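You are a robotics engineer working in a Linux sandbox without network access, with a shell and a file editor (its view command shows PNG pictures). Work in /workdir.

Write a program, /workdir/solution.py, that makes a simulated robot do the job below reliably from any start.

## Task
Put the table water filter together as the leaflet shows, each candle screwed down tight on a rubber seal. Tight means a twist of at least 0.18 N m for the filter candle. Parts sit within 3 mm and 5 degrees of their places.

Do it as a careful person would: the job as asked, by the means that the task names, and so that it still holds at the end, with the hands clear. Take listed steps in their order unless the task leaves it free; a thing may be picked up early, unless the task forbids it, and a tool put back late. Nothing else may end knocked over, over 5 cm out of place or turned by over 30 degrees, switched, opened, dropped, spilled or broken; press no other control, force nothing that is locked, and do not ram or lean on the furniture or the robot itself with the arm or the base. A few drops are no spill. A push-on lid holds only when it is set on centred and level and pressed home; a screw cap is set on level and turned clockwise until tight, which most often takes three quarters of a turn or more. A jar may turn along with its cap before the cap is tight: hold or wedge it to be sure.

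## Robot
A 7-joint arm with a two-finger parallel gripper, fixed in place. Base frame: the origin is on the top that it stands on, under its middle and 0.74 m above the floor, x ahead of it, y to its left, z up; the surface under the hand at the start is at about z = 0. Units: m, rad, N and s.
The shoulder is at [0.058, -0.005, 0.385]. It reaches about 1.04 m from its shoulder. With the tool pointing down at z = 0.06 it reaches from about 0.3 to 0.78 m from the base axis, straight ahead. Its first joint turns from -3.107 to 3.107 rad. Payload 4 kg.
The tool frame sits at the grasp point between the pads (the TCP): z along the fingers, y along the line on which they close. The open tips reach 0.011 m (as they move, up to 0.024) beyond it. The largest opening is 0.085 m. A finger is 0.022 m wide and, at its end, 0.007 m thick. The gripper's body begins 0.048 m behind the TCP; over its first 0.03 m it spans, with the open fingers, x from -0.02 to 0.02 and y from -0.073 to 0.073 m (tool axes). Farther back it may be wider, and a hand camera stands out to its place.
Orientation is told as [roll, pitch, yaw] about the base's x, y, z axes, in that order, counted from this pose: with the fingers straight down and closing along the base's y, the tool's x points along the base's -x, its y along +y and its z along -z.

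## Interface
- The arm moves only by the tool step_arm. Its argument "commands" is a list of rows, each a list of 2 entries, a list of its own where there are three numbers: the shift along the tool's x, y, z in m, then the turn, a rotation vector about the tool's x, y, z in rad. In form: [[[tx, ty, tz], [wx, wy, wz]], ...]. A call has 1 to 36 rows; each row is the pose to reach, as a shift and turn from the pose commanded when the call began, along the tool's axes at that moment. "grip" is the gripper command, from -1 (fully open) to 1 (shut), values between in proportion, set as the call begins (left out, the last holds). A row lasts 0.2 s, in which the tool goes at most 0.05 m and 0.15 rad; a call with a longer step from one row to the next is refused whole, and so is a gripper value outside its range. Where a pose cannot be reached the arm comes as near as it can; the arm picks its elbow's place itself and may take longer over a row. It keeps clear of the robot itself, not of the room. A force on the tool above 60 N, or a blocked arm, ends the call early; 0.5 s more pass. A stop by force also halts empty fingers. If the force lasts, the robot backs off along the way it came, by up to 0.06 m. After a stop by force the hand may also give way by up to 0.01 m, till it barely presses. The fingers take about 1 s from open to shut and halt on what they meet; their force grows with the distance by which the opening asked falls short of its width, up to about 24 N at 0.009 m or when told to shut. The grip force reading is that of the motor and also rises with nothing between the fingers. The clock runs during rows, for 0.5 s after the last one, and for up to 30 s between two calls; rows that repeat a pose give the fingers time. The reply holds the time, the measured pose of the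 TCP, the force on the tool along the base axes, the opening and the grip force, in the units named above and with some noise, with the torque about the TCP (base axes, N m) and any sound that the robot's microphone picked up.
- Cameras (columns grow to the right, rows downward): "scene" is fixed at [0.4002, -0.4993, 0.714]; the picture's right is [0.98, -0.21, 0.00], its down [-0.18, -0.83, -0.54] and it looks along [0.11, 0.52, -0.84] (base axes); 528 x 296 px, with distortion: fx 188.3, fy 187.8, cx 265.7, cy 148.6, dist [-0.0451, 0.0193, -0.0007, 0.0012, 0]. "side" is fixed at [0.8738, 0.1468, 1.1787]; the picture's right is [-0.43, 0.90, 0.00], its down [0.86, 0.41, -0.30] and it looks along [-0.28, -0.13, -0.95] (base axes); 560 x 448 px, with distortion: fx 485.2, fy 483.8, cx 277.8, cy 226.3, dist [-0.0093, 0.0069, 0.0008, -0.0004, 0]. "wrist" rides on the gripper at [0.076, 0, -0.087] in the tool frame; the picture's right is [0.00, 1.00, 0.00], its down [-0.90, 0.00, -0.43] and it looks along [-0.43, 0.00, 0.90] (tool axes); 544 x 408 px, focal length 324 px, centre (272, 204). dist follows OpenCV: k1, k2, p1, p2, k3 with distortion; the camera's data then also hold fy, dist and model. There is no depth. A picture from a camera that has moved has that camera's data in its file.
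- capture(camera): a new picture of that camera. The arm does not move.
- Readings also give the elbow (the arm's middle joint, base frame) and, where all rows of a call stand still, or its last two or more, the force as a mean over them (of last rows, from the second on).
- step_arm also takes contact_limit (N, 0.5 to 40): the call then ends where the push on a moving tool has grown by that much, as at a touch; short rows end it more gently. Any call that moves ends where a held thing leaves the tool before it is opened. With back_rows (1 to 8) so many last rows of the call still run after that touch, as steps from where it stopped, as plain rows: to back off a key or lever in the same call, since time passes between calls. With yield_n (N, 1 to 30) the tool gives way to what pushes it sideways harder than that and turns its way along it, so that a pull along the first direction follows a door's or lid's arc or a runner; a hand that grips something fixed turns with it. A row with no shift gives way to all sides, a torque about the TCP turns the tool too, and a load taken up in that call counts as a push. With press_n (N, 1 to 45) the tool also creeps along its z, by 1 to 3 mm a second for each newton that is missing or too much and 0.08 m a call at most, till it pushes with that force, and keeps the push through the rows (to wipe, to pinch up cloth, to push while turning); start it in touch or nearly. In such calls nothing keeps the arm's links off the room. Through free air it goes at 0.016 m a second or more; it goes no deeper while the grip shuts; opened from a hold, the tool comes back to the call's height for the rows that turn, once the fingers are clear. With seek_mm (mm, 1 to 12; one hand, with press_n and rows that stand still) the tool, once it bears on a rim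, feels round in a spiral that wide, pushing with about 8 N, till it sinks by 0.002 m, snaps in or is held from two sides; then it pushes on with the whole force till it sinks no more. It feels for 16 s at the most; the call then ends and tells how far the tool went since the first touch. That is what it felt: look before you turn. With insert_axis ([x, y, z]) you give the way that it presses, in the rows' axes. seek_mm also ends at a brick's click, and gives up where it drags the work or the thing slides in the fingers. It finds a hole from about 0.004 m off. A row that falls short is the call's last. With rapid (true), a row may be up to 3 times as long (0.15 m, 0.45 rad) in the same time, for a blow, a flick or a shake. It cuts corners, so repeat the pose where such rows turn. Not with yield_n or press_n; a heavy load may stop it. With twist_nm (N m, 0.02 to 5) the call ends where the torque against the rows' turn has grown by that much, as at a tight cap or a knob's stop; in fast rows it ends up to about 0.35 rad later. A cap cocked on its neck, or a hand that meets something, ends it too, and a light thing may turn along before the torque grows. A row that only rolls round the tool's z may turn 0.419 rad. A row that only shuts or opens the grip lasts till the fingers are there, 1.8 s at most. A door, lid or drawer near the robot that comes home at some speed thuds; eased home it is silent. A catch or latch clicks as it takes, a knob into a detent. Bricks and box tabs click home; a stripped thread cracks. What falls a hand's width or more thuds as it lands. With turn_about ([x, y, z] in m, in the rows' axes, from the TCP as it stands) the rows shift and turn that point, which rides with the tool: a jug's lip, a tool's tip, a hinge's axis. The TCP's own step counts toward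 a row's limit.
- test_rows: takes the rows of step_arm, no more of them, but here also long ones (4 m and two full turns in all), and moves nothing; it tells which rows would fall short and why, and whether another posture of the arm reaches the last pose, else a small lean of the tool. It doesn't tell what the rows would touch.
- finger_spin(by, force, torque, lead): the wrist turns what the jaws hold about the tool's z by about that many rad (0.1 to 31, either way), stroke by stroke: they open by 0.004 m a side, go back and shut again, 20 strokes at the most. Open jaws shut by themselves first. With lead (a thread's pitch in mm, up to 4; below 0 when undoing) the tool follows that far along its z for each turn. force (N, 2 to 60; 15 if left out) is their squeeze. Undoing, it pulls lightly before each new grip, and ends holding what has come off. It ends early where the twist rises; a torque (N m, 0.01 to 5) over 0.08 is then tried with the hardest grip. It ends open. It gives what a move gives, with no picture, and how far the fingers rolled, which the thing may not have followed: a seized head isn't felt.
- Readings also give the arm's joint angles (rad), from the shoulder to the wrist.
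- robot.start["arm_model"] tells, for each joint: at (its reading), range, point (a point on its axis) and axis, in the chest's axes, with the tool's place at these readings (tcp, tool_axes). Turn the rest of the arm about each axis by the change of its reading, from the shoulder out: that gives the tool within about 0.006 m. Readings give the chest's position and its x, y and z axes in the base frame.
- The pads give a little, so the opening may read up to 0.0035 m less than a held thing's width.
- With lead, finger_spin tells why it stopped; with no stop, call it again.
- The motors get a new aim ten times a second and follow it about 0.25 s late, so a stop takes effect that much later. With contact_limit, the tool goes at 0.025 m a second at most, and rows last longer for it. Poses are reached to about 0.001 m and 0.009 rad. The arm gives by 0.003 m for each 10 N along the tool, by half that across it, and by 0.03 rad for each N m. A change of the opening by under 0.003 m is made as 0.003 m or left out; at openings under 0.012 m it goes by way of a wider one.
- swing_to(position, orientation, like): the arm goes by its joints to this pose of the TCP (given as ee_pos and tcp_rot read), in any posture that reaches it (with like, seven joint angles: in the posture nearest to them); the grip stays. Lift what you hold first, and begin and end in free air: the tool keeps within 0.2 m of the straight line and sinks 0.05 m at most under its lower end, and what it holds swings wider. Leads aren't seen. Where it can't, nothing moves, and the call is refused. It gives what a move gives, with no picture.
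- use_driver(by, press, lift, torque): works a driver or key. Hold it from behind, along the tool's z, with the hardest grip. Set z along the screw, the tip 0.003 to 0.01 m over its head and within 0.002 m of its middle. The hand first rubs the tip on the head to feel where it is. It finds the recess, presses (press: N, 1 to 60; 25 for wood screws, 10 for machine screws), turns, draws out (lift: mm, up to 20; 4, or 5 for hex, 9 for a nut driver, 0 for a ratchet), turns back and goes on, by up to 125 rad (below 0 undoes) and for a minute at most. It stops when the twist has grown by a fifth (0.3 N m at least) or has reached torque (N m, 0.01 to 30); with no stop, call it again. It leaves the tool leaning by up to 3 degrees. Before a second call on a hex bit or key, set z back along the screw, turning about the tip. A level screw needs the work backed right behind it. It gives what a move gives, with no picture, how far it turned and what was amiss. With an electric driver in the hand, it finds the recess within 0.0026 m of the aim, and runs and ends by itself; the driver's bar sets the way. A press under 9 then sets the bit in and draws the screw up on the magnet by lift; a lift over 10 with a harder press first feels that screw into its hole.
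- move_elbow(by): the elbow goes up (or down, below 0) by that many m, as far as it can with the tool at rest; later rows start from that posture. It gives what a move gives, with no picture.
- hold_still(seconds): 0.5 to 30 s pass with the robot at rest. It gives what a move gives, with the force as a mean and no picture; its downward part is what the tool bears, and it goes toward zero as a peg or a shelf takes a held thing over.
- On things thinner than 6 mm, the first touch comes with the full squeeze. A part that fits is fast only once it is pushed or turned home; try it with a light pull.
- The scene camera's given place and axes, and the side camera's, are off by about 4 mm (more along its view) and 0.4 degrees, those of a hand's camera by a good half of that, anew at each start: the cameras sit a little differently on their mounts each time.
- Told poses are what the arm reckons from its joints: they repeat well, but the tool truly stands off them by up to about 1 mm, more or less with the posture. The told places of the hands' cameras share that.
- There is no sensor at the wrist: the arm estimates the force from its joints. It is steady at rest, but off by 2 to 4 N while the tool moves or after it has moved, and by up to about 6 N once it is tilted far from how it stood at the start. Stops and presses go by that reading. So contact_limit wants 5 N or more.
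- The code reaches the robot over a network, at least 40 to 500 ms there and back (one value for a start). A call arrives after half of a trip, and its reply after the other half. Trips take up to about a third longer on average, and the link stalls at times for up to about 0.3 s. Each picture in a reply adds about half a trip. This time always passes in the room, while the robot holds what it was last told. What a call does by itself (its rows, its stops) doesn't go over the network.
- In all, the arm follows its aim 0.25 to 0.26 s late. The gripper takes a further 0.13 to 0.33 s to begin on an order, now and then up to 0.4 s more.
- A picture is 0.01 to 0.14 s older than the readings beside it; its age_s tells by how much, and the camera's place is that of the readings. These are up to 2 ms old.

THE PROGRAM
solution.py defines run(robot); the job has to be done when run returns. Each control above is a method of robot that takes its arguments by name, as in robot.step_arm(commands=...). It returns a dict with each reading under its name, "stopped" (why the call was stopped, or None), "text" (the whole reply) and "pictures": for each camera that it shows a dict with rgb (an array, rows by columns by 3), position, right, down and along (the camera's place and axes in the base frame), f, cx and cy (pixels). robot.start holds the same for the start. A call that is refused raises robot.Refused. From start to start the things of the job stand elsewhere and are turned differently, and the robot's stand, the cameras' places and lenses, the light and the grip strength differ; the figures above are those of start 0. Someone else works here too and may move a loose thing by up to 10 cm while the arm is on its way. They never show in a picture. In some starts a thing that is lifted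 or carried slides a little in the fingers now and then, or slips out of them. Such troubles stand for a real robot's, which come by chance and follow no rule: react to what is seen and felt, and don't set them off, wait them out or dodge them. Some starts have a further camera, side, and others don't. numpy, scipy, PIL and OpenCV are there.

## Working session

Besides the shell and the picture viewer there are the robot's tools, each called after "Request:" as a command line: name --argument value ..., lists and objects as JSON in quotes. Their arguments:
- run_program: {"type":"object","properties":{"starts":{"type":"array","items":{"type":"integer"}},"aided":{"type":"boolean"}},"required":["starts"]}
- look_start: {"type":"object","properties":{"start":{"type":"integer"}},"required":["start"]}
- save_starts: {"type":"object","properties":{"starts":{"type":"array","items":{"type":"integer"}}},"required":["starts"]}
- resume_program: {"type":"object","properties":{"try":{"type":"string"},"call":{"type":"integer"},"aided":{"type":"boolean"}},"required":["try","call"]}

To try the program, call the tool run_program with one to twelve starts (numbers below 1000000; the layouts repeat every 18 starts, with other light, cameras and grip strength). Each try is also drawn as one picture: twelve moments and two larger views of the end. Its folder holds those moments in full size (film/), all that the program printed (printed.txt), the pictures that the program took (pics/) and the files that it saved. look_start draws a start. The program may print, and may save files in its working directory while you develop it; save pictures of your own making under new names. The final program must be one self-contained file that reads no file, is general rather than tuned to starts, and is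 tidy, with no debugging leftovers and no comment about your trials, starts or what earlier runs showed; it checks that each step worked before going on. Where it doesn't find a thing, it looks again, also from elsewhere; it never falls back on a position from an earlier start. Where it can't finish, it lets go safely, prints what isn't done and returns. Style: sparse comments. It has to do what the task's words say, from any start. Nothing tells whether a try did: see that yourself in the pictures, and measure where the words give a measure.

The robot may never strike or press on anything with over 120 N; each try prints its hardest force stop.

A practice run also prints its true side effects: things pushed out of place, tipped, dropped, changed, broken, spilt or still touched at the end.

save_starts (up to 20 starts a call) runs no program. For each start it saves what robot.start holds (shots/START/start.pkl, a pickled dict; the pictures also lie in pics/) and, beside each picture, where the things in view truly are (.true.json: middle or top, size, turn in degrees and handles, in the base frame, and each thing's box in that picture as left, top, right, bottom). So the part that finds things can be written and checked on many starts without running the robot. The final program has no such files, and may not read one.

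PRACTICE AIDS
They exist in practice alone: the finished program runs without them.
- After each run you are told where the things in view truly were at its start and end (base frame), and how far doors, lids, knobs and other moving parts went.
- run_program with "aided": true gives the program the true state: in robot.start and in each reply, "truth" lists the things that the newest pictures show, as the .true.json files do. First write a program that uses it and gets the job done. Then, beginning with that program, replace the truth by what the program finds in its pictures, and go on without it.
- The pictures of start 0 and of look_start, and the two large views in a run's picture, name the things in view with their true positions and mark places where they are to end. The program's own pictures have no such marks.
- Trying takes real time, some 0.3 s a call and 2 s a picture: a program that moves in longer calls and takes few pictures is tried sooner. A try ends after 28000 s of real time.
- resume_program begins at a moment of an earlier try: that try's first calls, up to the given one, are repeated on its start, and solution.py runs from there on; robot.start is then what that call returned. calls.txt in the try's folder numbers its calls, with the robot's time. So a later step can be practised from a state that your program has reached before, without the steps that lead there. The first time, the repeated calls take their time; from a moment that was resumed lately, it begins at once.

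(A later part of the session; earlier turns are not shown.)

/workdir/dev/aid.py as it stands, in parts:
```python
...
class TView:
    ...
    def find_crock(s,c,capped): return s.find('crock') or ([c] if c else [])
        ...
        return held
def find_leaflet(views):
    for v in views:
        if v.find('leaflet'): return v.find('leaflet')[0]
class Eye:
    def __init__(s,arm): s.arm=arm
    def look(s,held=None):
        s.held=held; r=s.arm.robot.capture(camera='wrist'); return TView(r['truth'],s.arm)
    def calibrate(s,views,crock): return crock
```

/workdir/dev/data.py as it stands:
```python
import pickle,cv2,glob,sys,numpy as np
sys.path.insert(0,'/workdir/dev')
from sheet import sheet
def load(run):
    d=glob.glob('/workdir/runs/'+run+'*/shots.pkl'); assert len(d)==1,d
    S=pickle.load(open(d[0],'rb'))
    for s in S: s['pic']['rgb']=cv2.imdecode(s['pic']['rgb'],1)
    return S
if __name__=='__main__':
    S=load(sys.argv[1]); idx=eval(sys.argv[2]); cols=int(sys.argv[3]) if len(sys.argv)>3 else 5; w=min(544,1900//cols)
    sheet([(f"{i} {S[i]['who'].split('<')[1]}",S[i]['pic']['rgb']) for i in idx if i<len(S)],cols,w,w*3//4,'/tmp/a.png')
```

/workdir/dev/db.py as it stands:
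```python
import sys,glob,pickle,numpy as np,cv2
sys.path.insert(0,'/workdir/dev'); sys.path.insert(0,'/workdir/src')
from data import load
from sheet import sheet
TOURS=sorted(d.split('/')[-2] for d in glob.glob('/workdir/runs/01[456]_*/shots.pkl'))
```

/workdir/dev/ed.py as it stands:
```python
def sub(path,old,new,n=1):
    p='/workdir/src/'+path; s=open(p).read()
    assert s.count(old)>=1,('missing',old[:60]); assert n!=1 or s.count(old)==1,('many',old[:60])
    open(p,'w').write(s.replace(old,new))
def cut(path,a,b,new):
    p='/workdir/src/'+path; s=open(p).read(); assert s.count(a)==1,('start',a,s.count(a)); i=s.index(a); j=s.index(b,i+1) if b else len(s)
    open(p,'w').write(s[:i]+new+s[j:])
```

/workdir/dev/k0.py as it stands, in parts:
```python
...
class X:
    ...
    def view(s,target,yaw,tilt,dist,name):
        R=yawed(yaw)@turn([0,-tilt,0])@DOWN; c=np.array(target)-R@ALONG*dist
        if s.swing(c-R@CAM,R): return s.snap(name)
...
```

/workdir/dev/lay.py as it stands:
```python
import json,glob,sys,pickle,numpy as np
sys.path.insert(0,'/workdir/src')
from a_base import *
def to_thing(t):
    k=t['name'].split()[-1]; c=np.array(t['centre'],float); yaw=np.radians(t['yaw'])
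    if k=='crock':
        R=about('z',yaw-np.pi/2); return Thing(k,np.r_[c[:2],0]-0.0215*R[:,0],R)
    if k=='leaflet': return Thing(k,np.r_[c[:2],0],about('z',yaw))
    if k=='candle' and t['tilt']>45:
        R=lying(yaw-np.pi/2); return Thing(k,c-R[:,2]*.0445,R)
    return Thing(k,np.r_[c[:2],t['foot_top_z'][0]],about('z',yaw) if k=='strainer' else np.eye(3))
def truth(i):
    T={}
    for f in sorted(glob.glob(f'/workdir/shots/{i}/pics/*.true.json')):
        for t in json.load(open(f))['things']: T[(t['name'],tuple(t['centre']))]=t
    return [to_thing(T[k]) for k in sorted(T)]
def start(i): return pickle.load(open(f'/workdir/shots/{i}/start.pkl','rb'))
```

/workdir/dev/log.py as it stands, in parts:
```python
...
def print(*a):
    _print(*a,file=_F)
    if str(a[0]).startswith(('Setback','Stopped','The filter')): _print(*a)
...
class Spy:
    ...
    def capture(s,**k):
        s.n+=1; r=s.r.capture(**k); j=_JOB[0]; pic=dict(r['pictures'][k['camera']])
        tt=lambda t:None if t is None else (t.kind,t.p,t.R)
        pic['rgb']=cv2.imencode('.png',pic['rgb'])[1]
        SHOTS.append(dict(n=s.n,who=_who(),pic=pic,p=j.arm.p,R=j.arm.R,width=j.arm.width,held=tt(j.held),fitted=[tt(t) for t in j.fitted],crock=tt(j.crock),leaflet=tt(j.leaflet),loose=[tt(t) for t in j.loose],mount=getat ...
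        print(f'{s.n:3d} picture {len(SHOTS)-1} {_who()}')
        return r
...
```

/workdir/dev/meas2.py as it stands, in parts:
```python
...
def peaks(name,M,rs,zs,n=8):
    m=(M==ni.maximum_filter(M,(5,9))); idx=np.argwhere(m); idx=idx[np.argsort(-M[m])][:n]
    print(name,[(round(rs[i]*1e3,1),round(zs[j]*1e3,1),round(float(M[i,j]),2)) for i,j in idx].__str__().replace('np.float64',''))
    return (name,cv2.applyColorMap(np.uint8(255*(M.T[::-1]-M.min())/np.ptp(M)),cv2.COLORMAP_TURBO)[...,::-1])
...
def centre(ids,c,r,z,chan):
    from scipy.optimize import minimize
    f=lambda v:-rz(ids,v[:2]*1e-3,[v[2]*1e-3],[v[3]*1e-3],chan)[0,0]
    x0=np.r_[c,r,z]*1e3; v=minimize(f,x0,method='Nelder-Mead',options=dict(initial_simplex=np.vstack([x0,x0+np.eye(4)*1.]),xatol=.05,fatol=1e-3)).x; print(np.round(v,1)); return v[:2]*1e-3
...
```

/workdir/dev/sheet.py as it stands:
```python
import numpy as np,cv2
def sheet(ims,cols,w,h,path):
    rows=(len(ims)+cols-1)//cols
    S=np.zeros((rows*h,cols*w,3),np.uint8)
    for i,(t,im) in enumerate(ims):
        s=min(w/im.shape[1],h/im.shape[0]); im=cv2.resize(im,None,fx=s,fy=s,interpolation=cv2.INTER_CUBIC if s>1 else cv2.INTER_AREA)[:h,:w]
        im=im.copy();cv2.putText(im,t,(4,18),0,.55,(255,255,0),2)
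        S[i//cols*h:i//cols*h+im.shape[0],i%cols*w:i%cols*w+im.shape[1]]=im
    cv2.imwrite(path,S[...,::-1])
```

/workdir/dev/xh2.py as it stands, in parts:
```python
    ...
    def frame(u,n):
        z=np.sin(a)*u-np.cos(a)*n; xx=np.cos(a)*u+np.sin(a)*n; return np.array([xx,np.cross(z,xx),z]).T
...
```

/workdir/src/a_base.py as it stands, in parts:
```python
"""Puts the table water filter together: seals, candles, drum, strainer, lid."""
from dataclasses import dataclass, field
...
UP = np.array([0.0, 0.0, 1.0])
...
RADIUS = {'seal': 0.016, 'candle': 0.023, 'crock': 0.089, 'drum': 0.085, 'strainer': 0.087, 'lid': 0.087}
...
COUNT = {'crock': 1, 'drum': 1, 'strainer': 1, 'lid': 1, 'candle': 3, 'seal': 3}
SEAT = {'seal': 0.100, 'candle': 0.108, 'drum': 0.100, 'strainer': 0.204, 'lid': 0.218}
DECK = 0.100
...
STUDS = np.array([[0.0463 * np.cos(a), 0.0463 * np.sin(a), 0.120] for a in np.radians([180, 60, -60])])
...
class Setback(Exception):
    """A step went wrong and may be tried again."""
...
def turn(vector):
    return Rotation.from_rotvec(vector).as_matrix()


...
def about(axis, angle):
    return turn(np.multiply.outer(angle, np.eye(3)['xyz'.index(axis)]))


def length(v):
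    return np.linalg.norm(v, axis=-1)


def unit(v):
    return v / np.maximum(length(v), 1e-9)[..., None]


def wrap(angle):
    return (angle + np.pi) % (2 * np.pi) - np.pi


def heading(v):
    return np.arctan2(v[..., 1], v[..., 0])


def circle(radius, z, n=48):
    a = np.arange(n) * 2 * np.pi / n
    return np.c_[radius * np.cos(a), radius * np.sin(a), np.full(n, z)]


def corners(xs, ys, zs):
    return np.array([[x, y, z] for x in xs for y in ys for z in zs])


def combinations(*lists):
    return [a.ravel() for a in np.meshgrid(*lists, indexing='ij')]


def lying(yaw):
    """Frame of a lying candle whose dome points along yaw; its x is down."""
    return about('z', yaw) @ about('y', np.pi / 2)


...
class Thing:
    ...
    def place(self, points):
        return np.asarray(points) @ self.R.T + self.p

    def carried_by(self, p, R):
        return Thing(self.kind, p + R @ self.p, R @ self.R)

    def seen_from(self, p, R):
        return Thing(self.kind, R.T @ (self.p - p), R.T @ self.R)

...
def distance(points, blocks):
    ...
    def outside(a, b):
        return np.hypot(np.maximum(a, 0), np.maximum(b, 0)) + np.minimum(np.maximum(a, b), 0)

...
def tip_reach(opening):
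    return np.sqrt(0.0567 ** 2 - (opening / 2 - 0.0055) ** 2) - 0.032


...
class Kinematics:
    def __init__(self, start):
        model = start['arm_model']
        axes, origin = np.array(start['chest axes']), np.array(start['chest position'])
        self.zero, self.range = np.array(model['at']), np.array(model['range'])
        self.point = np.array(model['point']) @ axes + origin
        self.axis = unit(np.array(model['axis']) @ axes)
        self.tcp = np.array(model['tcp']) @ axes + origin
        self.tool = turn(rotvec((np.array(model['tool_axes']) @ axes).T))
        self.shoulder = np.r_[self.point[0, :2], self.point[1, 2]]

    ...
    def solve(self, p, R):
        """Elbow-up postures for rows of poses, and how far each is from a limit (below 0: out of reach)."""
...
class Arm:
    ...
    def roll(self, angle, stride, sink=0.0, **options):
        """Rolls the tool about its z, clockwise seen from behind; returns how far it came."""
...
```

View /tmp/a.png

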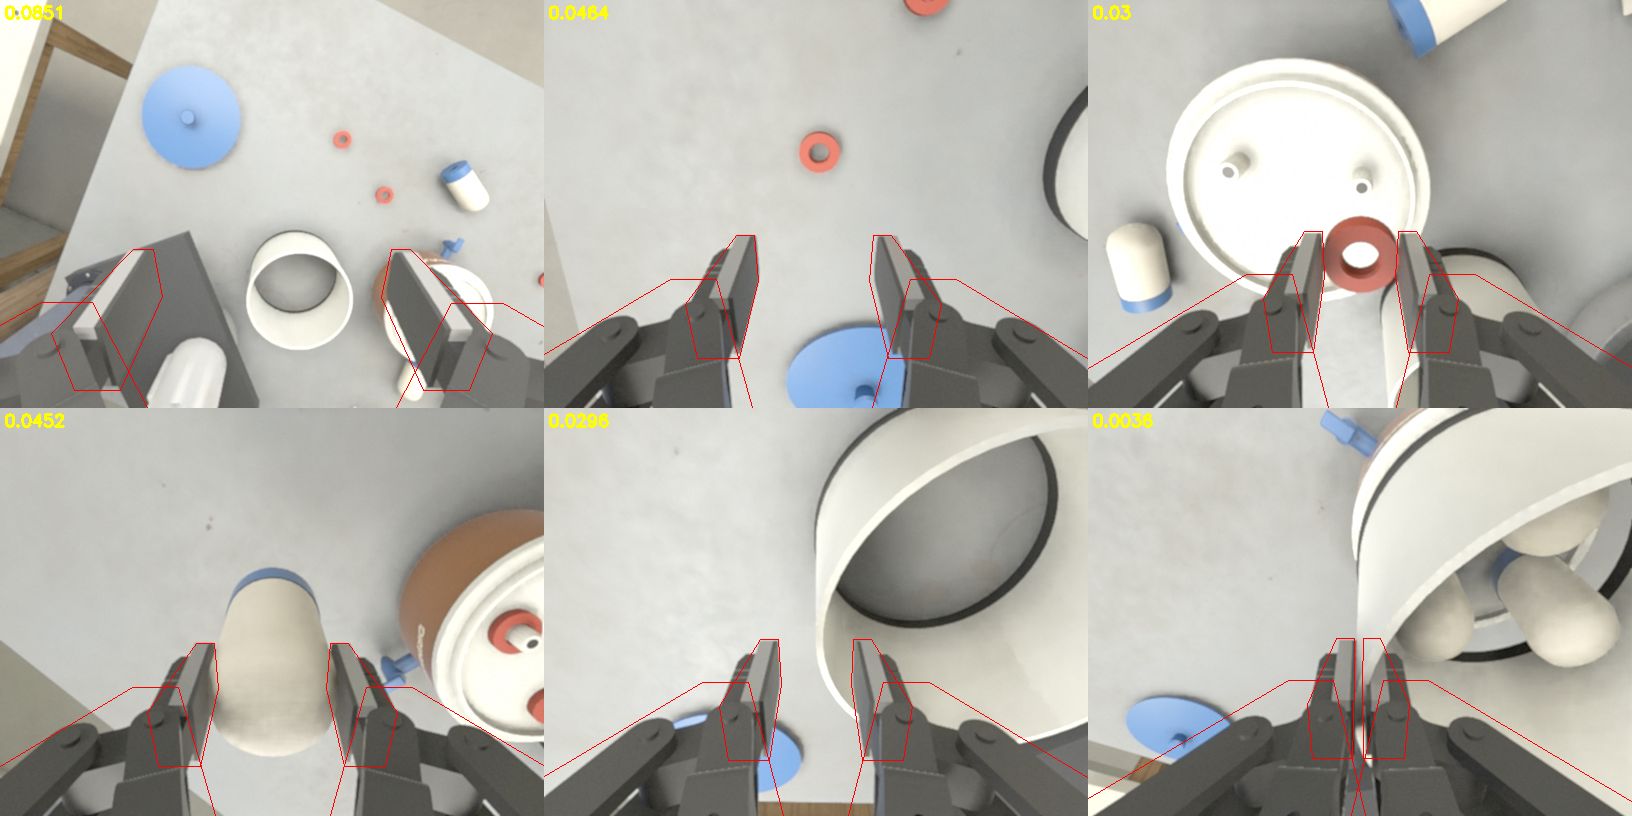

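```bash
cd /workdir && cat > src/b_vision.py <<'E'


# ---------------------------------------------------------------- seeing

def rings(*profile):
    return np.vstack([circle(r, z, 64) for r, z in profile])


def sheet(across, up):
    """Points on the leaflet's page; it spans -1 to 1 across and 0 to 1 up."""
    across, up = combinations(across, up)
    return np.c_[0.21 * across, -0.096 + 0.153 * up, 0.265 * up]


@dataclass
class Outline:
    """The edge of the hull of some points; a colour is stronger inside it (sign 1) or outside."""
    colour: str
    points: np.ndarray
    sign: int = 1
    through: np.ndarray = None
    behind: np.ndarray = None


CANDLE_FOOT = rings((0.023, 0), (0.023, 0.016))
CANDLE_BODY = rings((0.023, 0.016), *[(0.023 * np.cos(a), 0.070 + 0.019 * np.sin(a)) for a in np.linspace(0, 1.5, 8)])
DRUM_MOUTH = rings((0.080, 0.122))
OUTLINES = {
    'seal': [Outline('red', rings((0.016, 0), (0.016, 0.008))),
             Outline('red', rings((0.0075, 0)), -1, through=rings((0.0075, 0.008))),
             Outline('red', rings((0.0075, 0.008)), -1, through=rings((0.0075, 0)))],
    'candle': [Outline('cream', CANDLE_BODY), Outline('blue', CANDLE_FOOT, behind=CANDLE_BODY)],
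    'candle from below': [Outline('cream', CANDLE_BODY, behind=CANDLE_FOOT), Outline('blue', CANDLE_FOOT)],
    'crock': [Outline('light', rings((0.089, 0.094), (0.089, 0.100)))],
    'drum': [Outline('light', rings((0.083, 0.122))), Outline('light', DRUM_MOUTH, -1),
             Outline('black', rings((0.083, 0.008)), -1, behind=rings((0.083, 0.014), (0.083, 0.122))),
             Outline('black', rings((0.080, 0.008)), through=DRUM_MOUTH)],
    'strainer': [Outline('green', rings((0.087, 0.018), (0.087, 0.021), (0.078, 0))),
                 Outline('green', rings((0.076, 0.003)), -1, through=rings((0.076, 0.021))),
                 Outline('green', rings((0.076, 0.021)), -1, through=rings((0.076, 0.003)))],
    'lid': [Outline('blue', rings((0.087, 0.004), (0.087, 0.0095), (0.0125, 0.034)))],
    'leaflet': [Outline('cream', sheet((-1, 1), (0, 1)))]}
HOLES = [Outline('light', rings((0.0034, 0)) + stud, -1) for stud in STUDS]
LEAST_STEP = {'red': 0.2, 'blue': 0.15, 'green': 0.2, 'cream': 0.12, 'light': 0.07, 'black': 0.45}

# The level circle that a thing is first spotted by: colour, height, radius, width of the band, least contrast.
CUES = {'seal': ('red', 0.006, 0.016, 0.007, 0.3), 'candle': ('pale', 0.068, 0.024, 0.016, 0.12),
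        'lying candle': ('pale', 0.023, 0.026, 0.02, 0.1), 'crock': ('white', 0.1, 0.089, 0.014, 0.12),
        'drum': ('white', 0.122, 0.0835, 0.004, 0.05), 'strainer': ('green', 0.02, 0.087, 0.011, 0.25),
        'lid': ('blue', 0.009, 0.087, 0.014, 0.25)}
# How far a fit may shift and turn a thing: on the table, and in the tool's frame.
SLIDING = np.array([0.02, 0.02, 0, 0, 0, 0])
TURNING = np.array([0.02, 0.02, 0, 0, 0, 0.3])
HELD = {'seal': (0.003, 0.0003, 0.0005, 0.005, 0.02, 0), 'candle': (0.003, 0.0003, 0.002, 0.005, 0.08, 0.005),
        'drum': (0.003, 0.001, 0.002, 0.02, 0.03, 0.02), 'strainer': (0.003, 0.001, 0.002, 0.02, 0.03, 0),
        'lid': (0.003, 0.001, 0.002, 0.02, 0.03, 0)}


class View:
    def __init__(self, picture, arm, tint, mount, held=None):
        self.picture, self.tool = picture, (arm.p, arm.R)
        self.f, self.centre = picture['f'], np.array([picture['cx'], picture['cy']]) - 0.5
        self.mount(mount)
        r, g, b = cv2.split(cv2.GaussianBlur(picture['rgb'].astype(np.float32), (0, 0), 0.7) / tint)
        level = (r + g + b) / 3 + 10
        light, warmth = np.log(level), (r - b) / level
        warmth = 4 * np.clip(np.minimum(warmth, 0.45 - warmth), -0.1, 0.18)
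        white = np.clip(light - np.median(light[:len(light) * 3 // 5]), -0.15, 0.5)
        self.maps = {'red': np.clip((r - g - np.abs(g - b)) / level / 0.8, 0, 1),
                     'blue': np.clip(np.minimum(b - r, 2 * (b - g)) / level / 0.7, 0, 1),
                     'green': np.clip((g - np.maximum(r, b)) / level / 0.5, 0, 1),
                     'light': light, 'black': -light, 'cream': warmth, 'white': white,
                     'pale': np.clip(white + np.minimum(warmth, 0.45), 0, 0.7)}
        self.maps['paper'] = cv2.morphologyEx(self.maps['pale'], cv2.MORPH_CLOSE, np.ones((15, 15))) - 0.25
        self.free = np.pad(np.ones(np.array(light.shape) - 6, np.float32), 3)
        half, tip = arm.width / 2, tip_reach(arm.width)
        pad = np.vstack([corners((-0.011, 0.011), (half, half + out), [tip - z]) for out, z in ((0.008, 0), (0.015, 0.038))])
        link = np.vstack([corners((-0.013, 0.013), (half + 0.003, half + 0.02), [tip - 0.036]),
                          corners((-0.019, 0.019), (half * 0.7 - 0.002, half / 2 + 0.055), [-0.055])])
        for part in (pad, link, pad * [1, -1, 1], link * [1, -1, 1]):
            self.cover(part @ arm.R.T + arm.p)
        self.past_fingers = self.free.copy()
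        if held:
            self.cover(held.carried_by(*self.tool).place(np.vstack([o.points for o in OUTLINES[held.kind]])))

    def mount(self, error):
        """Places the camera, given how far it sits off its told place."""
        told = np.array([self.picture[k] for k in ('right', 'down', 'along')]).T
        self.origin, self.axes = self.picture['position'] + told @ error[:3], told @ turn(error[3:])

    def project(self, points):
        local = (points - self.origin) @ self.axes
        return self.f * local[..., :2] / np.maximum(local[..., 2:], 1e-3) + self.centre, local[..., 2]

    def cover(self, points):
        pixels, depth = self.project(points)
        if (depth > 0.02).sum() > 2:
            hull = cv2.convexHull(np.round(pixels[depth > 0.02]).astype(np.int32))
            cv2.fillConvexPoly(self.free, hull, 0)
            cv2.polylines(self.free, [hull], True, 0, 7)

    def ignore(self, leaflet):
        if leaflet:
            self.cover(leaflet.place(sheet(np.linspace(-1, 1, 9), np.linspace(0, 1, 9))))

    @staticmethod
    def read(image, pixels):
        return map_coordinates(image, [pixels[..., 1], pixels[..., 0]], order=1)

    def sample(self, colour, points):
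        pixels = self.project(points)[0]
        return self.read(self.maps[colour], pixels) * self.read(self.free, pixels)

    def spots(self, cue, floor):
        """Places on a level where a cue stands out, the clearest first."""
        colour, height, radius, band, least = CUES[cue]
        cell = band / 4 if cue != 'drum' else band / 2
        span = np.arange(-1.1, 1.1, cell) * np.clip(self.origin[2] * 1.3, 0.4, 0.7)/1
        span = np.arange(-1, 1, cell / 0.7) * 0.7
        corner = np.r_[self.origin[:2] + span[0], floor + height]
        plane = self.axes.T @ np.c_[[cell, 0, 0], [0, cell, 0], corner - self.origin]
        warp = np.array([[self.f, 0, self.centre[0]], [0, self.f, self.centre[1]], [0, 0, 1]]) @ plane
        value, seen = (cv2.warpPerspective(image, warp, (len(span),) * 2, flags=cv2.WARP_INVERSE_MAP | cv2.INTER_LINEAR)
                       for image in (self.maps[colour] * self.free, self.free))
        steps = np.arange(len(span))
        ahead = plane[2, 0] * steps + plane[2, 1] * steps[:, None] + plane[2, 2] > 0.02
        n = int((radius + band) / cell)
        off = np.hypot(*np.mgrid[-n:n + 1, -n:n + 1]) * cell - radius
        contrast = 0
        for side in (-1, 1):
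            kernel = (np.abs(off - side * band / 2) < band / 2).astype(np.float32)
            total, share = (cv2.filter2D(a * ahead, -1, kernel / kernel.sum(), borderType=0) for a in (value, seen))
            contrast = contrast - side * total / np.maximum(share, 0.01) - (share < 0.3)
        rows, columns = np.nonzero((contrast > least) & (contrast == cv2.dilate(contrast, np.ones((9, 9)))))
        best = np.argsort(-contrast[rows, columns])[:4 * COUNT[cue.split()[-1]]]
        return np.c_[corner[:2] + cell * np.c_[columns, rows][best], np.full(len(best), floor)]

    def trace(self, thing, outline):
        """Points along an outline where the thing does not hide it, with the outward way in the picture."""
        points = thing.place(outline.points)
        pixels, depth = self.project(points)
        if depth.min() < 0.02:
            return np.zeros((0, 3)), np.zeros((0, 2))
        hull = cv2.convexHull(pixels.astype(np.float32), returnPoints=False)[:, 0]
        hull = np.r_[hull, hull[0]]
        sides = np.diff(pixels[hull], axis=0)
        run = np.r_[0, np.cumsum(length(sides))]
        at = np.linspace(0, run[-1], int(np.clip(run[-1] / 4, 12, 200)) + 1)[1:] - 0.01
        points = np.stack([np.interp(at, run, a) for a in points[hull].T], 1)
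        normals = unit(sides[np.searchsorted(run, at) - 1])[:, ::-1] * [1, -1]
        for other, sign in ((outline.through, 1), (outline.behind, -1)):
            if other is not None:
                hull = cv2.convexHull(self.project(thing.place(other))[0].astype(np.float32))
                keep = np.array([sign * cv2.pointPolygonTest(hull, u, True) > (0 if sign > 0 else 1.5)
                                 for u in self.project(points)[0].tolist()], bool)
                points, normals = points[keep], normals[keep]
        return points, normals

    def edges(self, thing, outline, reach, free):
        """Looks across an outline: its points and normals, the offsets of the edges, and the share in view."""
        points, normals = self.trace(thing, outline)
        pixels, depth = self.project(points)
        seen = self.read(free, pixels) > 0.9
        points, normals, pixels, depth = points[seen], normals[seen], pixels[seen], depth[seen]
        wide = int(np.clip(reach * self.f / depth.mean(), 2, 40)) if seen.any() else 2
        across = np.arange(-wide - 2, wide + 3)
        where = pixels[:, None] + across[:, None] * normals[:, None]

        def fall(colour):
            profile = self.read(self.maps[colour], where)
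            return outline.sign * (profile[:, :-2] - profile[:, 2:])

        step = fall(outline.colour) + (np.abs(fall('light')) if outline.colour == 'cream' else 0)
        before, peak, after = step[:, :-2], step[:, 1:-1], step[:, 2:]
        good = (peak >= before) & (peak > after) & (peak > LEAST_STEP[outline.colour])
        good &= self.read(free, where[:, 2:-2]) > 0.9
        best = np.arange(len(points)), np.argmax(good * np.minimum(peak, 1) / (1 + 2 * (across[2:-2] / wide) ** 2), 1)
        fine = 0.5 * (after - before)[best] / np.maximum((2 * peak - before - after)[best], 1e-6)
        offsets = np.where(good[best], across[2:-2][best[1]] + fine, np.nan)
        return points, normals, offsets, len(seen)

    def outlines(self, thing):
        below = thing.kind == 'candle' and (self.origin - thing.p) @ thing.R[:, 2] < 0.016
        return OUTLINES['candle from below' if below else thing.kind]

    def fit(self, thing, freedom, reach=0.008, outlines=None, in_hand=False):
        """Moves a thing till its outlines lie on edges; also returns how well the picture bears it out."""
        axes, free = (self.tool[1], self.past_fingers) if in_hand else (np.eye(3), self.free)
        moved = np.zeros(6)
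        for reach in (reach, reach, reach / 2, 0.002, 0.001):
            shape = outlines or self.outlines(thing)
            *parts, counts = zip(*[self.edges(thing, outline, reach, free) for outline in shape])
            points, normals, offsets = (np.concatenate(a) for a in parts)
            if np.isfinite(offsets).sum() < 6:
                return thing, 0.0
            local = (points - self.origin) @ self.axes
            pull = self.f / local[:, 2:] * np.c_[normals, -(normals * local[:, :2]).sum(1) / local[:, 2]] @ self.axes.T
            J = np.c_[pull @ axes, np.cross(points - thing.middle, pull) @ axes] * freedom
            scale = np.maximum(0.5, reach / 3 * self.f / local[:, 2])
            step, found, offsets = np.zeros(6), np.isfinite(offsets), np.nan_to_num(offsets)
            for _ in range(5):
                weights = found / (1 + ((offsets - J @ step) / scale) ** 2) * min(2, 60 / found.sum())
                step = np.linalg.solve(J.T * weights @ J + np.eye(6), J.T * weights @ offsets - moved)
            moved += step
            spin = turn(axes @ (step * freedom)[3:])
            thing = Thing(thing.kind, thing.middle + axes @ (step * freedom)[:3] + spin @ (thing.p - thing.middle),
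                          spin @ thing.R)
        close = found & (np.abs(offsets - J @ step) < 0.8 + 0.0005 * self.f / local[:, 2])
        colours = np.repeat([o.colour for o in shape], [len(a) for a in parts[0]])
        shares = [(close[colours == c].sum() + 2) / ((colours == c).sum() + 2) for c in set(colours)]
        self.last = dict(close=close, points=points, normals=normals, offsets=np.where(found, offsets, np.nan), colours=colours,
                         seen=len(points) / sum(counts), shares=shares, which=np.repeat(np.arange(len(shape)), [len(a) for a in parts[0]]))
        return thing, min(shares) * (1 if in_hand else min(1, 0.4 + 1.0 * len(points) / sum(counts)))

    def along_bar(self, strainer):
        frames = strainer.R @ about('z', np.radians(np.arange(-90, 90)))
        reaches = np.r_[-0.066:-0.015:0.006, 0.018:0.067:0.006]
        points = strainer.place([0, 0, 0.005]) + reaches[:, None] * frames[:, None, :, 0]
        green = self.read(self.maps['green'], self.project(points)[0]).mean(1)
        return Thing('strainer', strainer.p, frames[np.argmax(sum(np.roll(green, k) for k in range(-2, 3)))])

    def lying_at(self, spot):
        """A lying candle with its body at a spot, turned so that its foot falls on blue."""
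        frames = lying(np.radians(np.arange(0, 360, 6)))
        middle = spot + RADIUS['candle'] * UP
        foot = corners([0], (-0.015, 0, 0.015), (-0.03, -0.038, -0.046, -0.054))
        R = frames[np.argmax(self.sample('blue', middle + foot @ frames.transpose(0, 2, 1)).mean(1))]
        return Thing('candle', middle - 0.05 * R[:, 2], R)

    def find(self, kind, floor=0.0, hints=(), least=0.6):
        """The things of a kind that rest on a level, the surest first."""
        guesses = list(hints) + [Thing(kind, p) for p in self.spots(kind, floor)]
        if kind == 'candle':
            guesses += [self.lying_at(p) for p in self.spots('lying candle', floor)]
        fits = [self.fit(t, SLIDING if t.upright else TURNING, 0.008 if t.upright else 0.012) for t in guesses]
        found = []
        for thing, support in sorted(fits, key=lambda fit: -fit[1]):
            ray = unit(thing.middle - self.origin)
            if support > least and all(length(np.cross(t.middle - self.origin, ray)) > 1.2 * RADIUS[kind] for t in found):
                found.append(self.along_bar(thing) if kind == 'strainer' else thing)
                found[-1].support = support
        return found

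    def shows(self, thing, blocks):
        """Whether nothing keeps a thing out of this picture."""
        ray = thing.middle + np.linspace(0.05, 1, 40)[:, None] * (self.origin - thing.middle)
        return self.read(self.free, self.project(thing.middle[None])[0])[0] > 0.9 and distance(ray, blocks).min() > 0

    def in_hand(self, held):
        thing, support = self.fit(held.carried_by(*self.tool), np.array(HELD[held.kind]), 0.01, in_hand=True)
        self.support = support
        if support > 0.5:
            return (self.along_bar(thing) if held.kind == 'strainer' else thing).seen_from(*self.tool)
E
cat > dev/ev.py <<'E'
import sys; sys.path.insert(0,'/workdir/dev')
from db import *
from lay import to_thing as _tt
import types,time,collections
exec(open('/workdir/src/a_base.py').read()); exec(open('/workdir/src/b_vision.py').read())
def to_thing(t):
    a=_tt(t); return Thing(a.kind,a.p,a.R)
def th(t): return None if t is None else Thing(*t)
def arm_of(s): return types.SimpleNamespace(p=s['p'],R=s['R'],width=s['width'])
def tint0(S):
    im=np.vstack([s['pic']['rgb'][:250:4,::4].reshape(-1,3) for s in S[:5]]).astype(np.float32)+1
    uv=np.log(im[:,[0,2]]/im[:,1:2]); c=np.median(uv,0)
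    for _ in range(20): c=uv[length(uv-c)<.025].mean(0)
    return np.exp([c[0],0,c[1]]).astype(np.float32)
def draw(v,things,k=2,col=(255,255,0),im=None,in_hand=False):
    if im is None: im=cv2.resize(v.picture['rgb'],None,fx=k,fy=k,interpolation=cv2.INTER_CUBIC)
    for t in things:
        for o in v.outlines(t)+(HOLES if t.kind=='crock' else []):
            P,n,off,_=v.edges(t,o,.001,v.past_fingers); u=v.project(P)[0]
            for a,nn,d in zip(u,n,off):
                cv2.circle(im,tuple(np.round((a+.5)*k-.5).astype(int).tolist()),1,col if abs(d)<1.2 else (255,0,255),-1)
    return im
E
cat > /tmp/t1.py <<'E'
exec(open('/workdir/dev/ev.py').read())
S=load(sys.argv[1]); tint=tint0(S); print(tint); ims=[]
for i in eval(sys.argv[2]):
    s=S[i]; t0=time.time(); v=View(s['pic'],arm_of(s),tint,np.zeros(6),th(s['held'])); T=[to_thing(t) for t in s['truth']]
    v.ignore(([t for t in T if t.kind=='leaflet']+[None])[0]); F=[]; print(i,round(time.time()-t0,2),end=' ')
    for k in list(SEAT)+['crock']:
        t0=time.time(); f=v.find(k,least=.4); F+=f
        print(k,round(time.time()-t0,2),[(round(t.support,2),np.round(min([length(t.middle-o.middle) for o in T if o.kind==k]+[9])*1e3,1).item()) for t in f],end=' ')
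    print(); ims.append((str(i),draw(v,F)))
sheet_=__import__('sheet').sheet; sheet_(ims,3,640,480,'/tmp/a.png')
E
python3 /tmp/t1.py 015_start22 "[0,1,4,11,17,20,23,24,26]" | sed 's/np.float64//g'
```

```text
[0.9501554  1.         0.99239504]
0 0.01 seal 0.09 [((1.0), 2.8)] candle 0.12 [((0.84), 4.7), ((0.68), 2.6), ((0.46), 437.1), ((0.43), 389.0)] drum 0.08 [((0.7), 2.5)] strainer 0.05 [((0.82), 4.8)] lid 0.03 [] crock 0.04 [((0.99), 9000.0)] 
1 0.01 seal 0.09 [((1.0), 2.2)] candle 0.12 [((1.0), 1.6), ((0.45), 478.1)] drum 0.08 [] strainer 0.05 [((0.77), 2.7)] lid 0.03 [] crock 0.04 [((1.0), 9000.0)] 
4 0.01 seal 0.09 [((1.0), 1.8), ((1.0), 2.2), ((1.0), 2.1)] candle 0.11 [((0.97), 2.6), ((0.44), 552.5)] drum 0.08 [((0.71), 2.1)] strainer 0.04 [] lid 0.03 [((1.0), 2.8)] crock 0.04 [((1.0), 9000.0), ((0.69), 9000.0)] 
11 0.01 seal 0.09 [((0.89), 2.5), ((0.85), 2.9)] candle 0.13 [((0.98), 3.4), ((0.96), 2.1)] drum 0.09 [] strainer 0.04 [] lid 0.03 [((0.68), 3.0)] crock 0.04 [((0.98), 2.3), ((0.44), 260.3)] 
17 0.0 seal 0.09 [((0.73), 2.5)] candle 0.12 [((1.0), 0.5), ((0.96), 1.4), ((0.64), 1.1), ((0.41), 405.6)] drum 0.09 [] strainer 0.04 [] lid 0.03 [] crock 0.04 [((0.61), 4.5)] 
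20 0.01 seal 0.08 [] candle 0.12 [] drum 0.08 [] strainer 0.05 [((0.66), 0.6)] lid 0.03 [] crock 0.03 [] 
23 0.0 seal 0.09 [((1.0), 1.1)] candle 0.13 [] drum 0.09 [((0.65), 1.9)] strainer 0.04 [] lid 0.03 [] crock 0.04 [((0.99), 0.3), ((0.52), 249.7)] 
24 0.01 seal 0.09 [((0.67), 0.8)] candle 0.12 [] drum 0.1 [] strainer 0.04 [] lid 0.03 [] crock 0.04 [((0.79), 1.1)] 
26 0.01 seal 0.08 [] candle 0.06 [((0.41), 253.6)] drum 0.06 [] strainer 0.05 [((0.54), 2.6)] lid 0.03 [] crock 0.03 [] 
```

View /tmp/a.png

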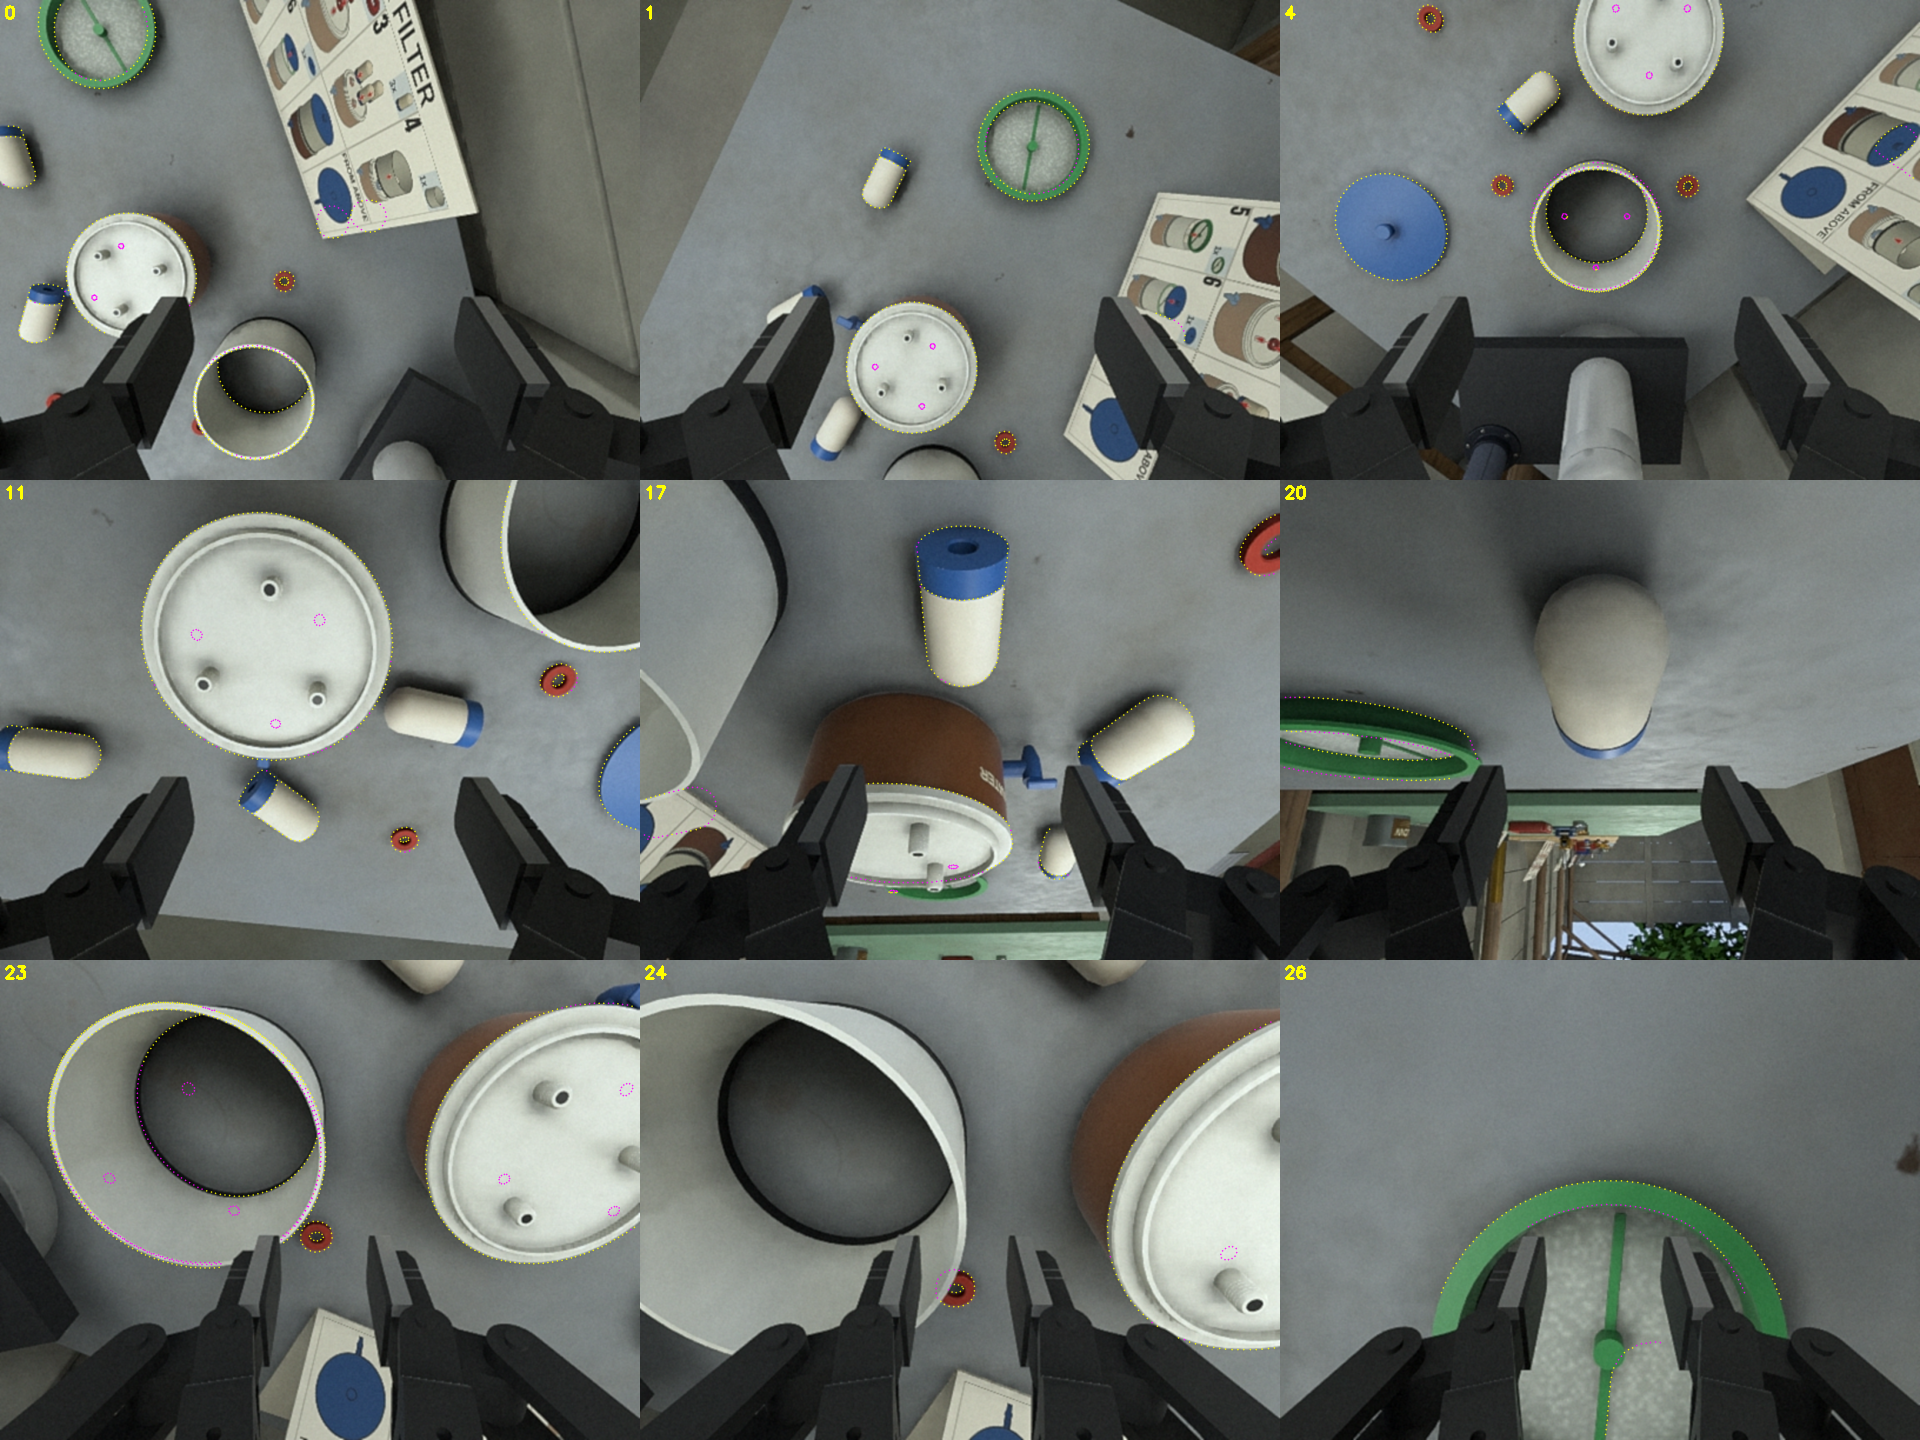

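```bash
cd /workdir && python3 - <<'E'
import sys; sys.path.insert(0,'dev')
from ed import *
sub('b_vision.py','''    def shows(self, thing, blocks):''','''    def find_crock(self, known, fitted):
        """The crock by its flange, then by the holes in its open studs; None where it is not to be seen."""
        capped = sum(t.kind == 'candle' for t in fitted)
        guesses = [known] * bool(known) + [Thing('crock', p, known.R if known else np.eye(3)) for p in self.spots('crock', 0)]
        for crock, support in sorted((self.fit(t, SLIDING) for t in guesses), key=lambda fit: -fit[1]):
            self.support = support
            if support < (0.45 if capped else 0.6) or self.sample('white', crock.place(circle(0.07, DECK))).mean() < 0.1:
                continue
            if capped == 3:
                return crock
            frames = crock.R @ about('z', np.radians(np.arange(-60, 60, 1.5)))
            pixels = self.project(crock.p + (STUDS[capped:, None] + rings((0.001, 0), (0.005, 0))[::8]) @ frames.mT[:, None])[0]
            light = self.read(self.maps['light'], pixels)
            depth = (np.median(light[..., 8:], -1) - light[..., :8].mean(-1)) * (self.read(self.free, pixels).min(-1) > 0.9)
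            best = np.argmax(depth.sum(1))
            self.depth = depth[best]
            if depth[best].max() < 0.15:
                continue
            crock = Thing('crock', crock.p, frames[best])
            holes = [hole for hole, clear in zip(HOLES[capped:], depth[best] > 0.1) if clear]
            crock = self.fit(crock, np.array([0.001, 0.001, 0, 0, 0, 0.05]), 0.002, holes)[0]
            if not fitted:
                frames = crock.R @ about('z', np.radians([0, 120, 240]))
                tap = corners((0.105, 0.115, 0.125), [0], (0.03, 0.045))
                crock.R = frames[np.argmax(self.sample('blue', crock.p + tap @ frames.mT).mean(1) + [0.3, 0, 0])]
            return crock

    def shows(self, thing, blocks):''')
s=open('src/b_vision.py').read()
s+='''

def find_leaflet(views):
    def paper(points):
        return sum(view.sample('paper', points) for view in views)

    x, y = combinations(np.arange(-0.4, 1.1, 0.025), np.arange(-0.9, 0.9, 0.025))
    places = np.c_[x, y, np.zeros(len(x))]
    places = places[np.argsort(-paper(places + 0.14 * UP))[:250], None, None]
    frames = about('z', np.radians(np.arange(0, 360, 7.5)))
    inside = sheet(np.linspace(-0.9, 0.9, 6), (0.08, 0.35, 0.65, 0.92))
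    outside = np.vstack([sheet((-1.12, 1.12), (0.1, 0.37, 0.63, 0.9)), sheet(np.linspace(-0.9, 0.9, 6), (-0.09, 1.09))])
    score = paper(places + inside @ frames.mT).mean(-1) - np.maximum(0, paper(places + outside @ frames.mT)).mean(-1)
    best = np.unravel_index(np.argsort(-score, axis=None)[:4], score.shape)
    fits = [view.fit(Thing('leaflet', places[i, 0, 0], frames[k]), TURNING, 0.025) for i, k in zip(*best) for view in views]
    leaflet, support = max(fits, key=lambda fit: fit[1])
    leaflet.support = support
    return leaflet if support > 0.6 else None


class Eye:
    """The hand's camera, with its colour cast and the error of its mount."""

    def __init__(self, arm):
        self.arm, self.tint, self.mount = arm, None, np.zeros(6)

    def look(self, held=None):
        picture = self.arm.robot.capture(camera='wrist')['pictures']['wrist']
        if self.tint is None:
            self.tint = commonest_colour(picture['rgb'])
        return View(picture, self.arm, self.tint, self.mount, held)

    def calibrate(self, views, crock):
        """Finds the mount's error from several looks at the studs; returns the crock as it truly stands."""
        sightings = []
        for view in views:
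            seen = view.find_crock(crock, [crock])
            for stud, hole in zip(STUDS, HOLES if seen else []):
                there, support = view.fit(seen, SLIDING, 0.002, [hole])
                if support > 0.8:
                    sightings.append((view, stud, view.project(there.place(stud))[0]))
        if len(sightings) < 8:
            raise Setback('the studs are not clear in the pictures')
        spread = np.r_[[0.002] * 3, [0.005] * 3]

        def placed(v):
            return Thing('crock', crock.p + [*v[:2], 0], about('z', v[2]) @ crock.R)

        def misfit(v):
            for view in views:
                view.mount(v[3:])
            errors = [view.project(placed(v).place(stud))[0] - pixel for view, stud, pixel in sightings]
            return np.r_[np.ravel(errors), 0.3 * v[3:] / spread]

        result = least_squares(misfit, np.r_[0, 0, 0, self.mount], loss='soft_l1', f_scale=0.5, x_scale=0.001)
        self.result = result
        if np.median(np.abs(result.fun)) > 1:
            raise Setback('the looks at the studs do not agree')
        self.mount = result.x[3:]
        return placed(result.x)


def commonest_colour(rgb):
    """The table is grey, and most of a picture is table."""
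    colours = np.log(rgb[:len(rgb) * 3 // 5:4, ::4].reshape(-1, 3) + 1.0)
    colours -= colours[:, 1:2]
    centre = np.median(colours, 0)
    for _ in range(20):
        near = length(colours - centre)
        centre = colours[near <= max(0.025, np.percentile(near, 10))].mean(0)
    return np.exp(centre).astype(np.float32)
'''
open('src/b_vision.py','w').write(s)
import numpy; print(numpy.__version__)
E
cat >> dev/ev.py <<'E'
def prep(run,cal=(11,12,13,14),verbose=False):
    S=load(run); tint=tint0(S); e=Eye(None)
    idx=[i for i,s in enumerate(S) if 'calibrate' in s['who']][-4:]
    V=[View(S[i]['pic'],arm_of(S[i]),tint,np.zeros(6)) for i in idx]
    c=None
    for v in V: c=v.find_crock(c,[]) or c
    c=e.calibrate(V,c)
    TT={}
    for s in S:
        for t in s['truth'] or []:
            if t['name'].split()[-1] in('crock','leaflet'): TT.setdefault(t['name'].split()[-1],to_thing(t))
    if verbose:
        r=e.result; n=len(r.fun)-6
        print(run,'n',n//2,'rms',np.round(np.sqrt((r.fun[:n]**2).mean()),2),'mount',np.round(e.mount*1e3,1),'crock err',np.round((c.p-TT['crock'].p)[:2]*1e3,1),np.round(np.degrees(wrap(heading(c.R[:,0])-heading(TT['crock'].R[:,0]))),1),end=' ')
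    return S,tint,e.mount,c,TT
def truths(s,TT):
    T=[to_thing(t) for t in s['truth']]
    return T+[t for k,t in TT.items() if all(o.kind!=k for o in T)]
def view(s,tint,mount): return View(s['pic'],arm_of(s),tint,mount,th(s['held']))
E
cat > /tmp/t2.py <<'E'
exec(open('/workdir/dev/ev.py').read())
for r in TOURS+['013_start0']:
    S,tint,m,c,TT=prep(r,verbose=True); t0=time.time()
    l=find_leaflet([view(s,tint,np.zeros(6)) for s in S[:5]]); L=TT.get('leaflet')
    print('leaflet',l and L and (round(l.support,2),np.round((l.p-L.p)[:2]*1e3),np.round(np.degrees(wrap(heading(l.R[:,0])-heading(L.R[:,0]))),1)),round(time.time()-t0,1),np.round(commonest_colour(S[0]['pic']['rgb'])-tint,3)[::2],np.round(commonest_colour(__import__('cv2').imread(f"/workdir/runs/{r}/pics/000_wrist.png")[...,::-1])-tint,3)[::2] if 0 else '')
E
python3 /tmp/t2.py | sed 's/np.float64//g;s/array//g'; ls runs/015_start22/pics | head -3
```

```text
2.3.5
000_scene.json
000_scene.png
000_side.jsonTraceback (most recent call last):
  File "/tmp/t2.py", line 3, in <module>
    S,tint,m,c,TT=prep(r,verbose=True); t0=time.time()
                  ~~~~^^^^^^^^^^^^^^^^
  File "<string>", line 29, in prep
  File "<string>", line 323, in calibrate
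Setback: the studs are not clear in the pictures
```

```bash
cd /workdir && cat > /tmp/t3.py <<'E'
exec(open('/workdir/dev/ev.py').read())
ims=[]
for r in sys.argv[1:]:
    S=load(r); tint=tint0(S); c=None
    for i in [i for i,s in enumerate(S) if 'calibrate' in s['who']]:
        v=view(S[i],tint,np.zeros(6)); k=v.find_crock(c,[]); print(r,i,round(v.support,2),getattr(v,'depth',None),k and [round(v.fit(k,SLIDING,.002,[h])[1],2) for h in HOLES])
        c=k or c
        if c:
            im=draw(v,[c],4); 
            for st in c.place(STUDS):
                u=(v.project(st)[0]*4).astype(int)+80; ims.append((str(i),np.pad(im,((160,160),(160,160),(0,0)))[u[1]:u[1]+160,u[0]:u[0]+160]))
__import__('sheet').sheet(ims,12,160,160,'/tmp/a.png')
E
python3 /tmp/t3.py 014_start19 015_start23 016_start28 013_start0 | sed 's/np.float64//g'
```

```text
014_start19 11 0.6 [1.1392627 1.227664  1.0153112] [(1.0), (1.0), (1.0)]
014_start19 12 0.2 None None
014_start19 13 0.63 [0.95670223 0.61941195 0.6711588 ] [(1.0), (1.0), (1.0)]
014_start19 14 0.31 None None
015_start23 11 1.0 [1.1127658  0.67638874 0.94679546] [(1.0), (1.0), (1.0)]
015_start23 12 0.99 [1.4299006 1.0384216 1.1826415] [(1.0), (1.0), (1.0)]
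015_start23 13 1.0 [1.3680139 1.2431302 1.3982272] [(0.71), (0.86), (0.93)]
015_start23 14 1.0 [1.5248146 1.3112278 1.3127022] [(1.0), (1.0), (1.0)]
016_start28 11 1.0 [1.208991   0.6478753  0.95674133] [(1.0), (1.0), (1.0)]
016_start28 12 0.99 [1.3693576 0.8612027 0.9640827] [(1.0), (1.0), (1.0)]
016_start28 13 1.0 [1.5286021 1.3385105 1.4244995] [(1.0), (1.0), (1.0)]
016_start28 14 1.0 [1.5062189 1.28859   1.3726025] [(1.0), (1.0), (1.0)]
013_start0 10 0.98 [1.4703598 1.2362881 1.2966113] [(1.0), (1.0), (1.0)]
013_start0 11 0.89 [1.1286893 1.2354722 1.251926 ] [(0.57), (0.71), (0.71)]
013_start0 12 0.76 [1.3505402 0.9382391 1.1194005] [(1.0), (1.0), (1.0)]
013_start0 13 1.0 [1.0609589  0.58025837 0.8513231 ] [(1.0), (1.0), (1.0)]
```

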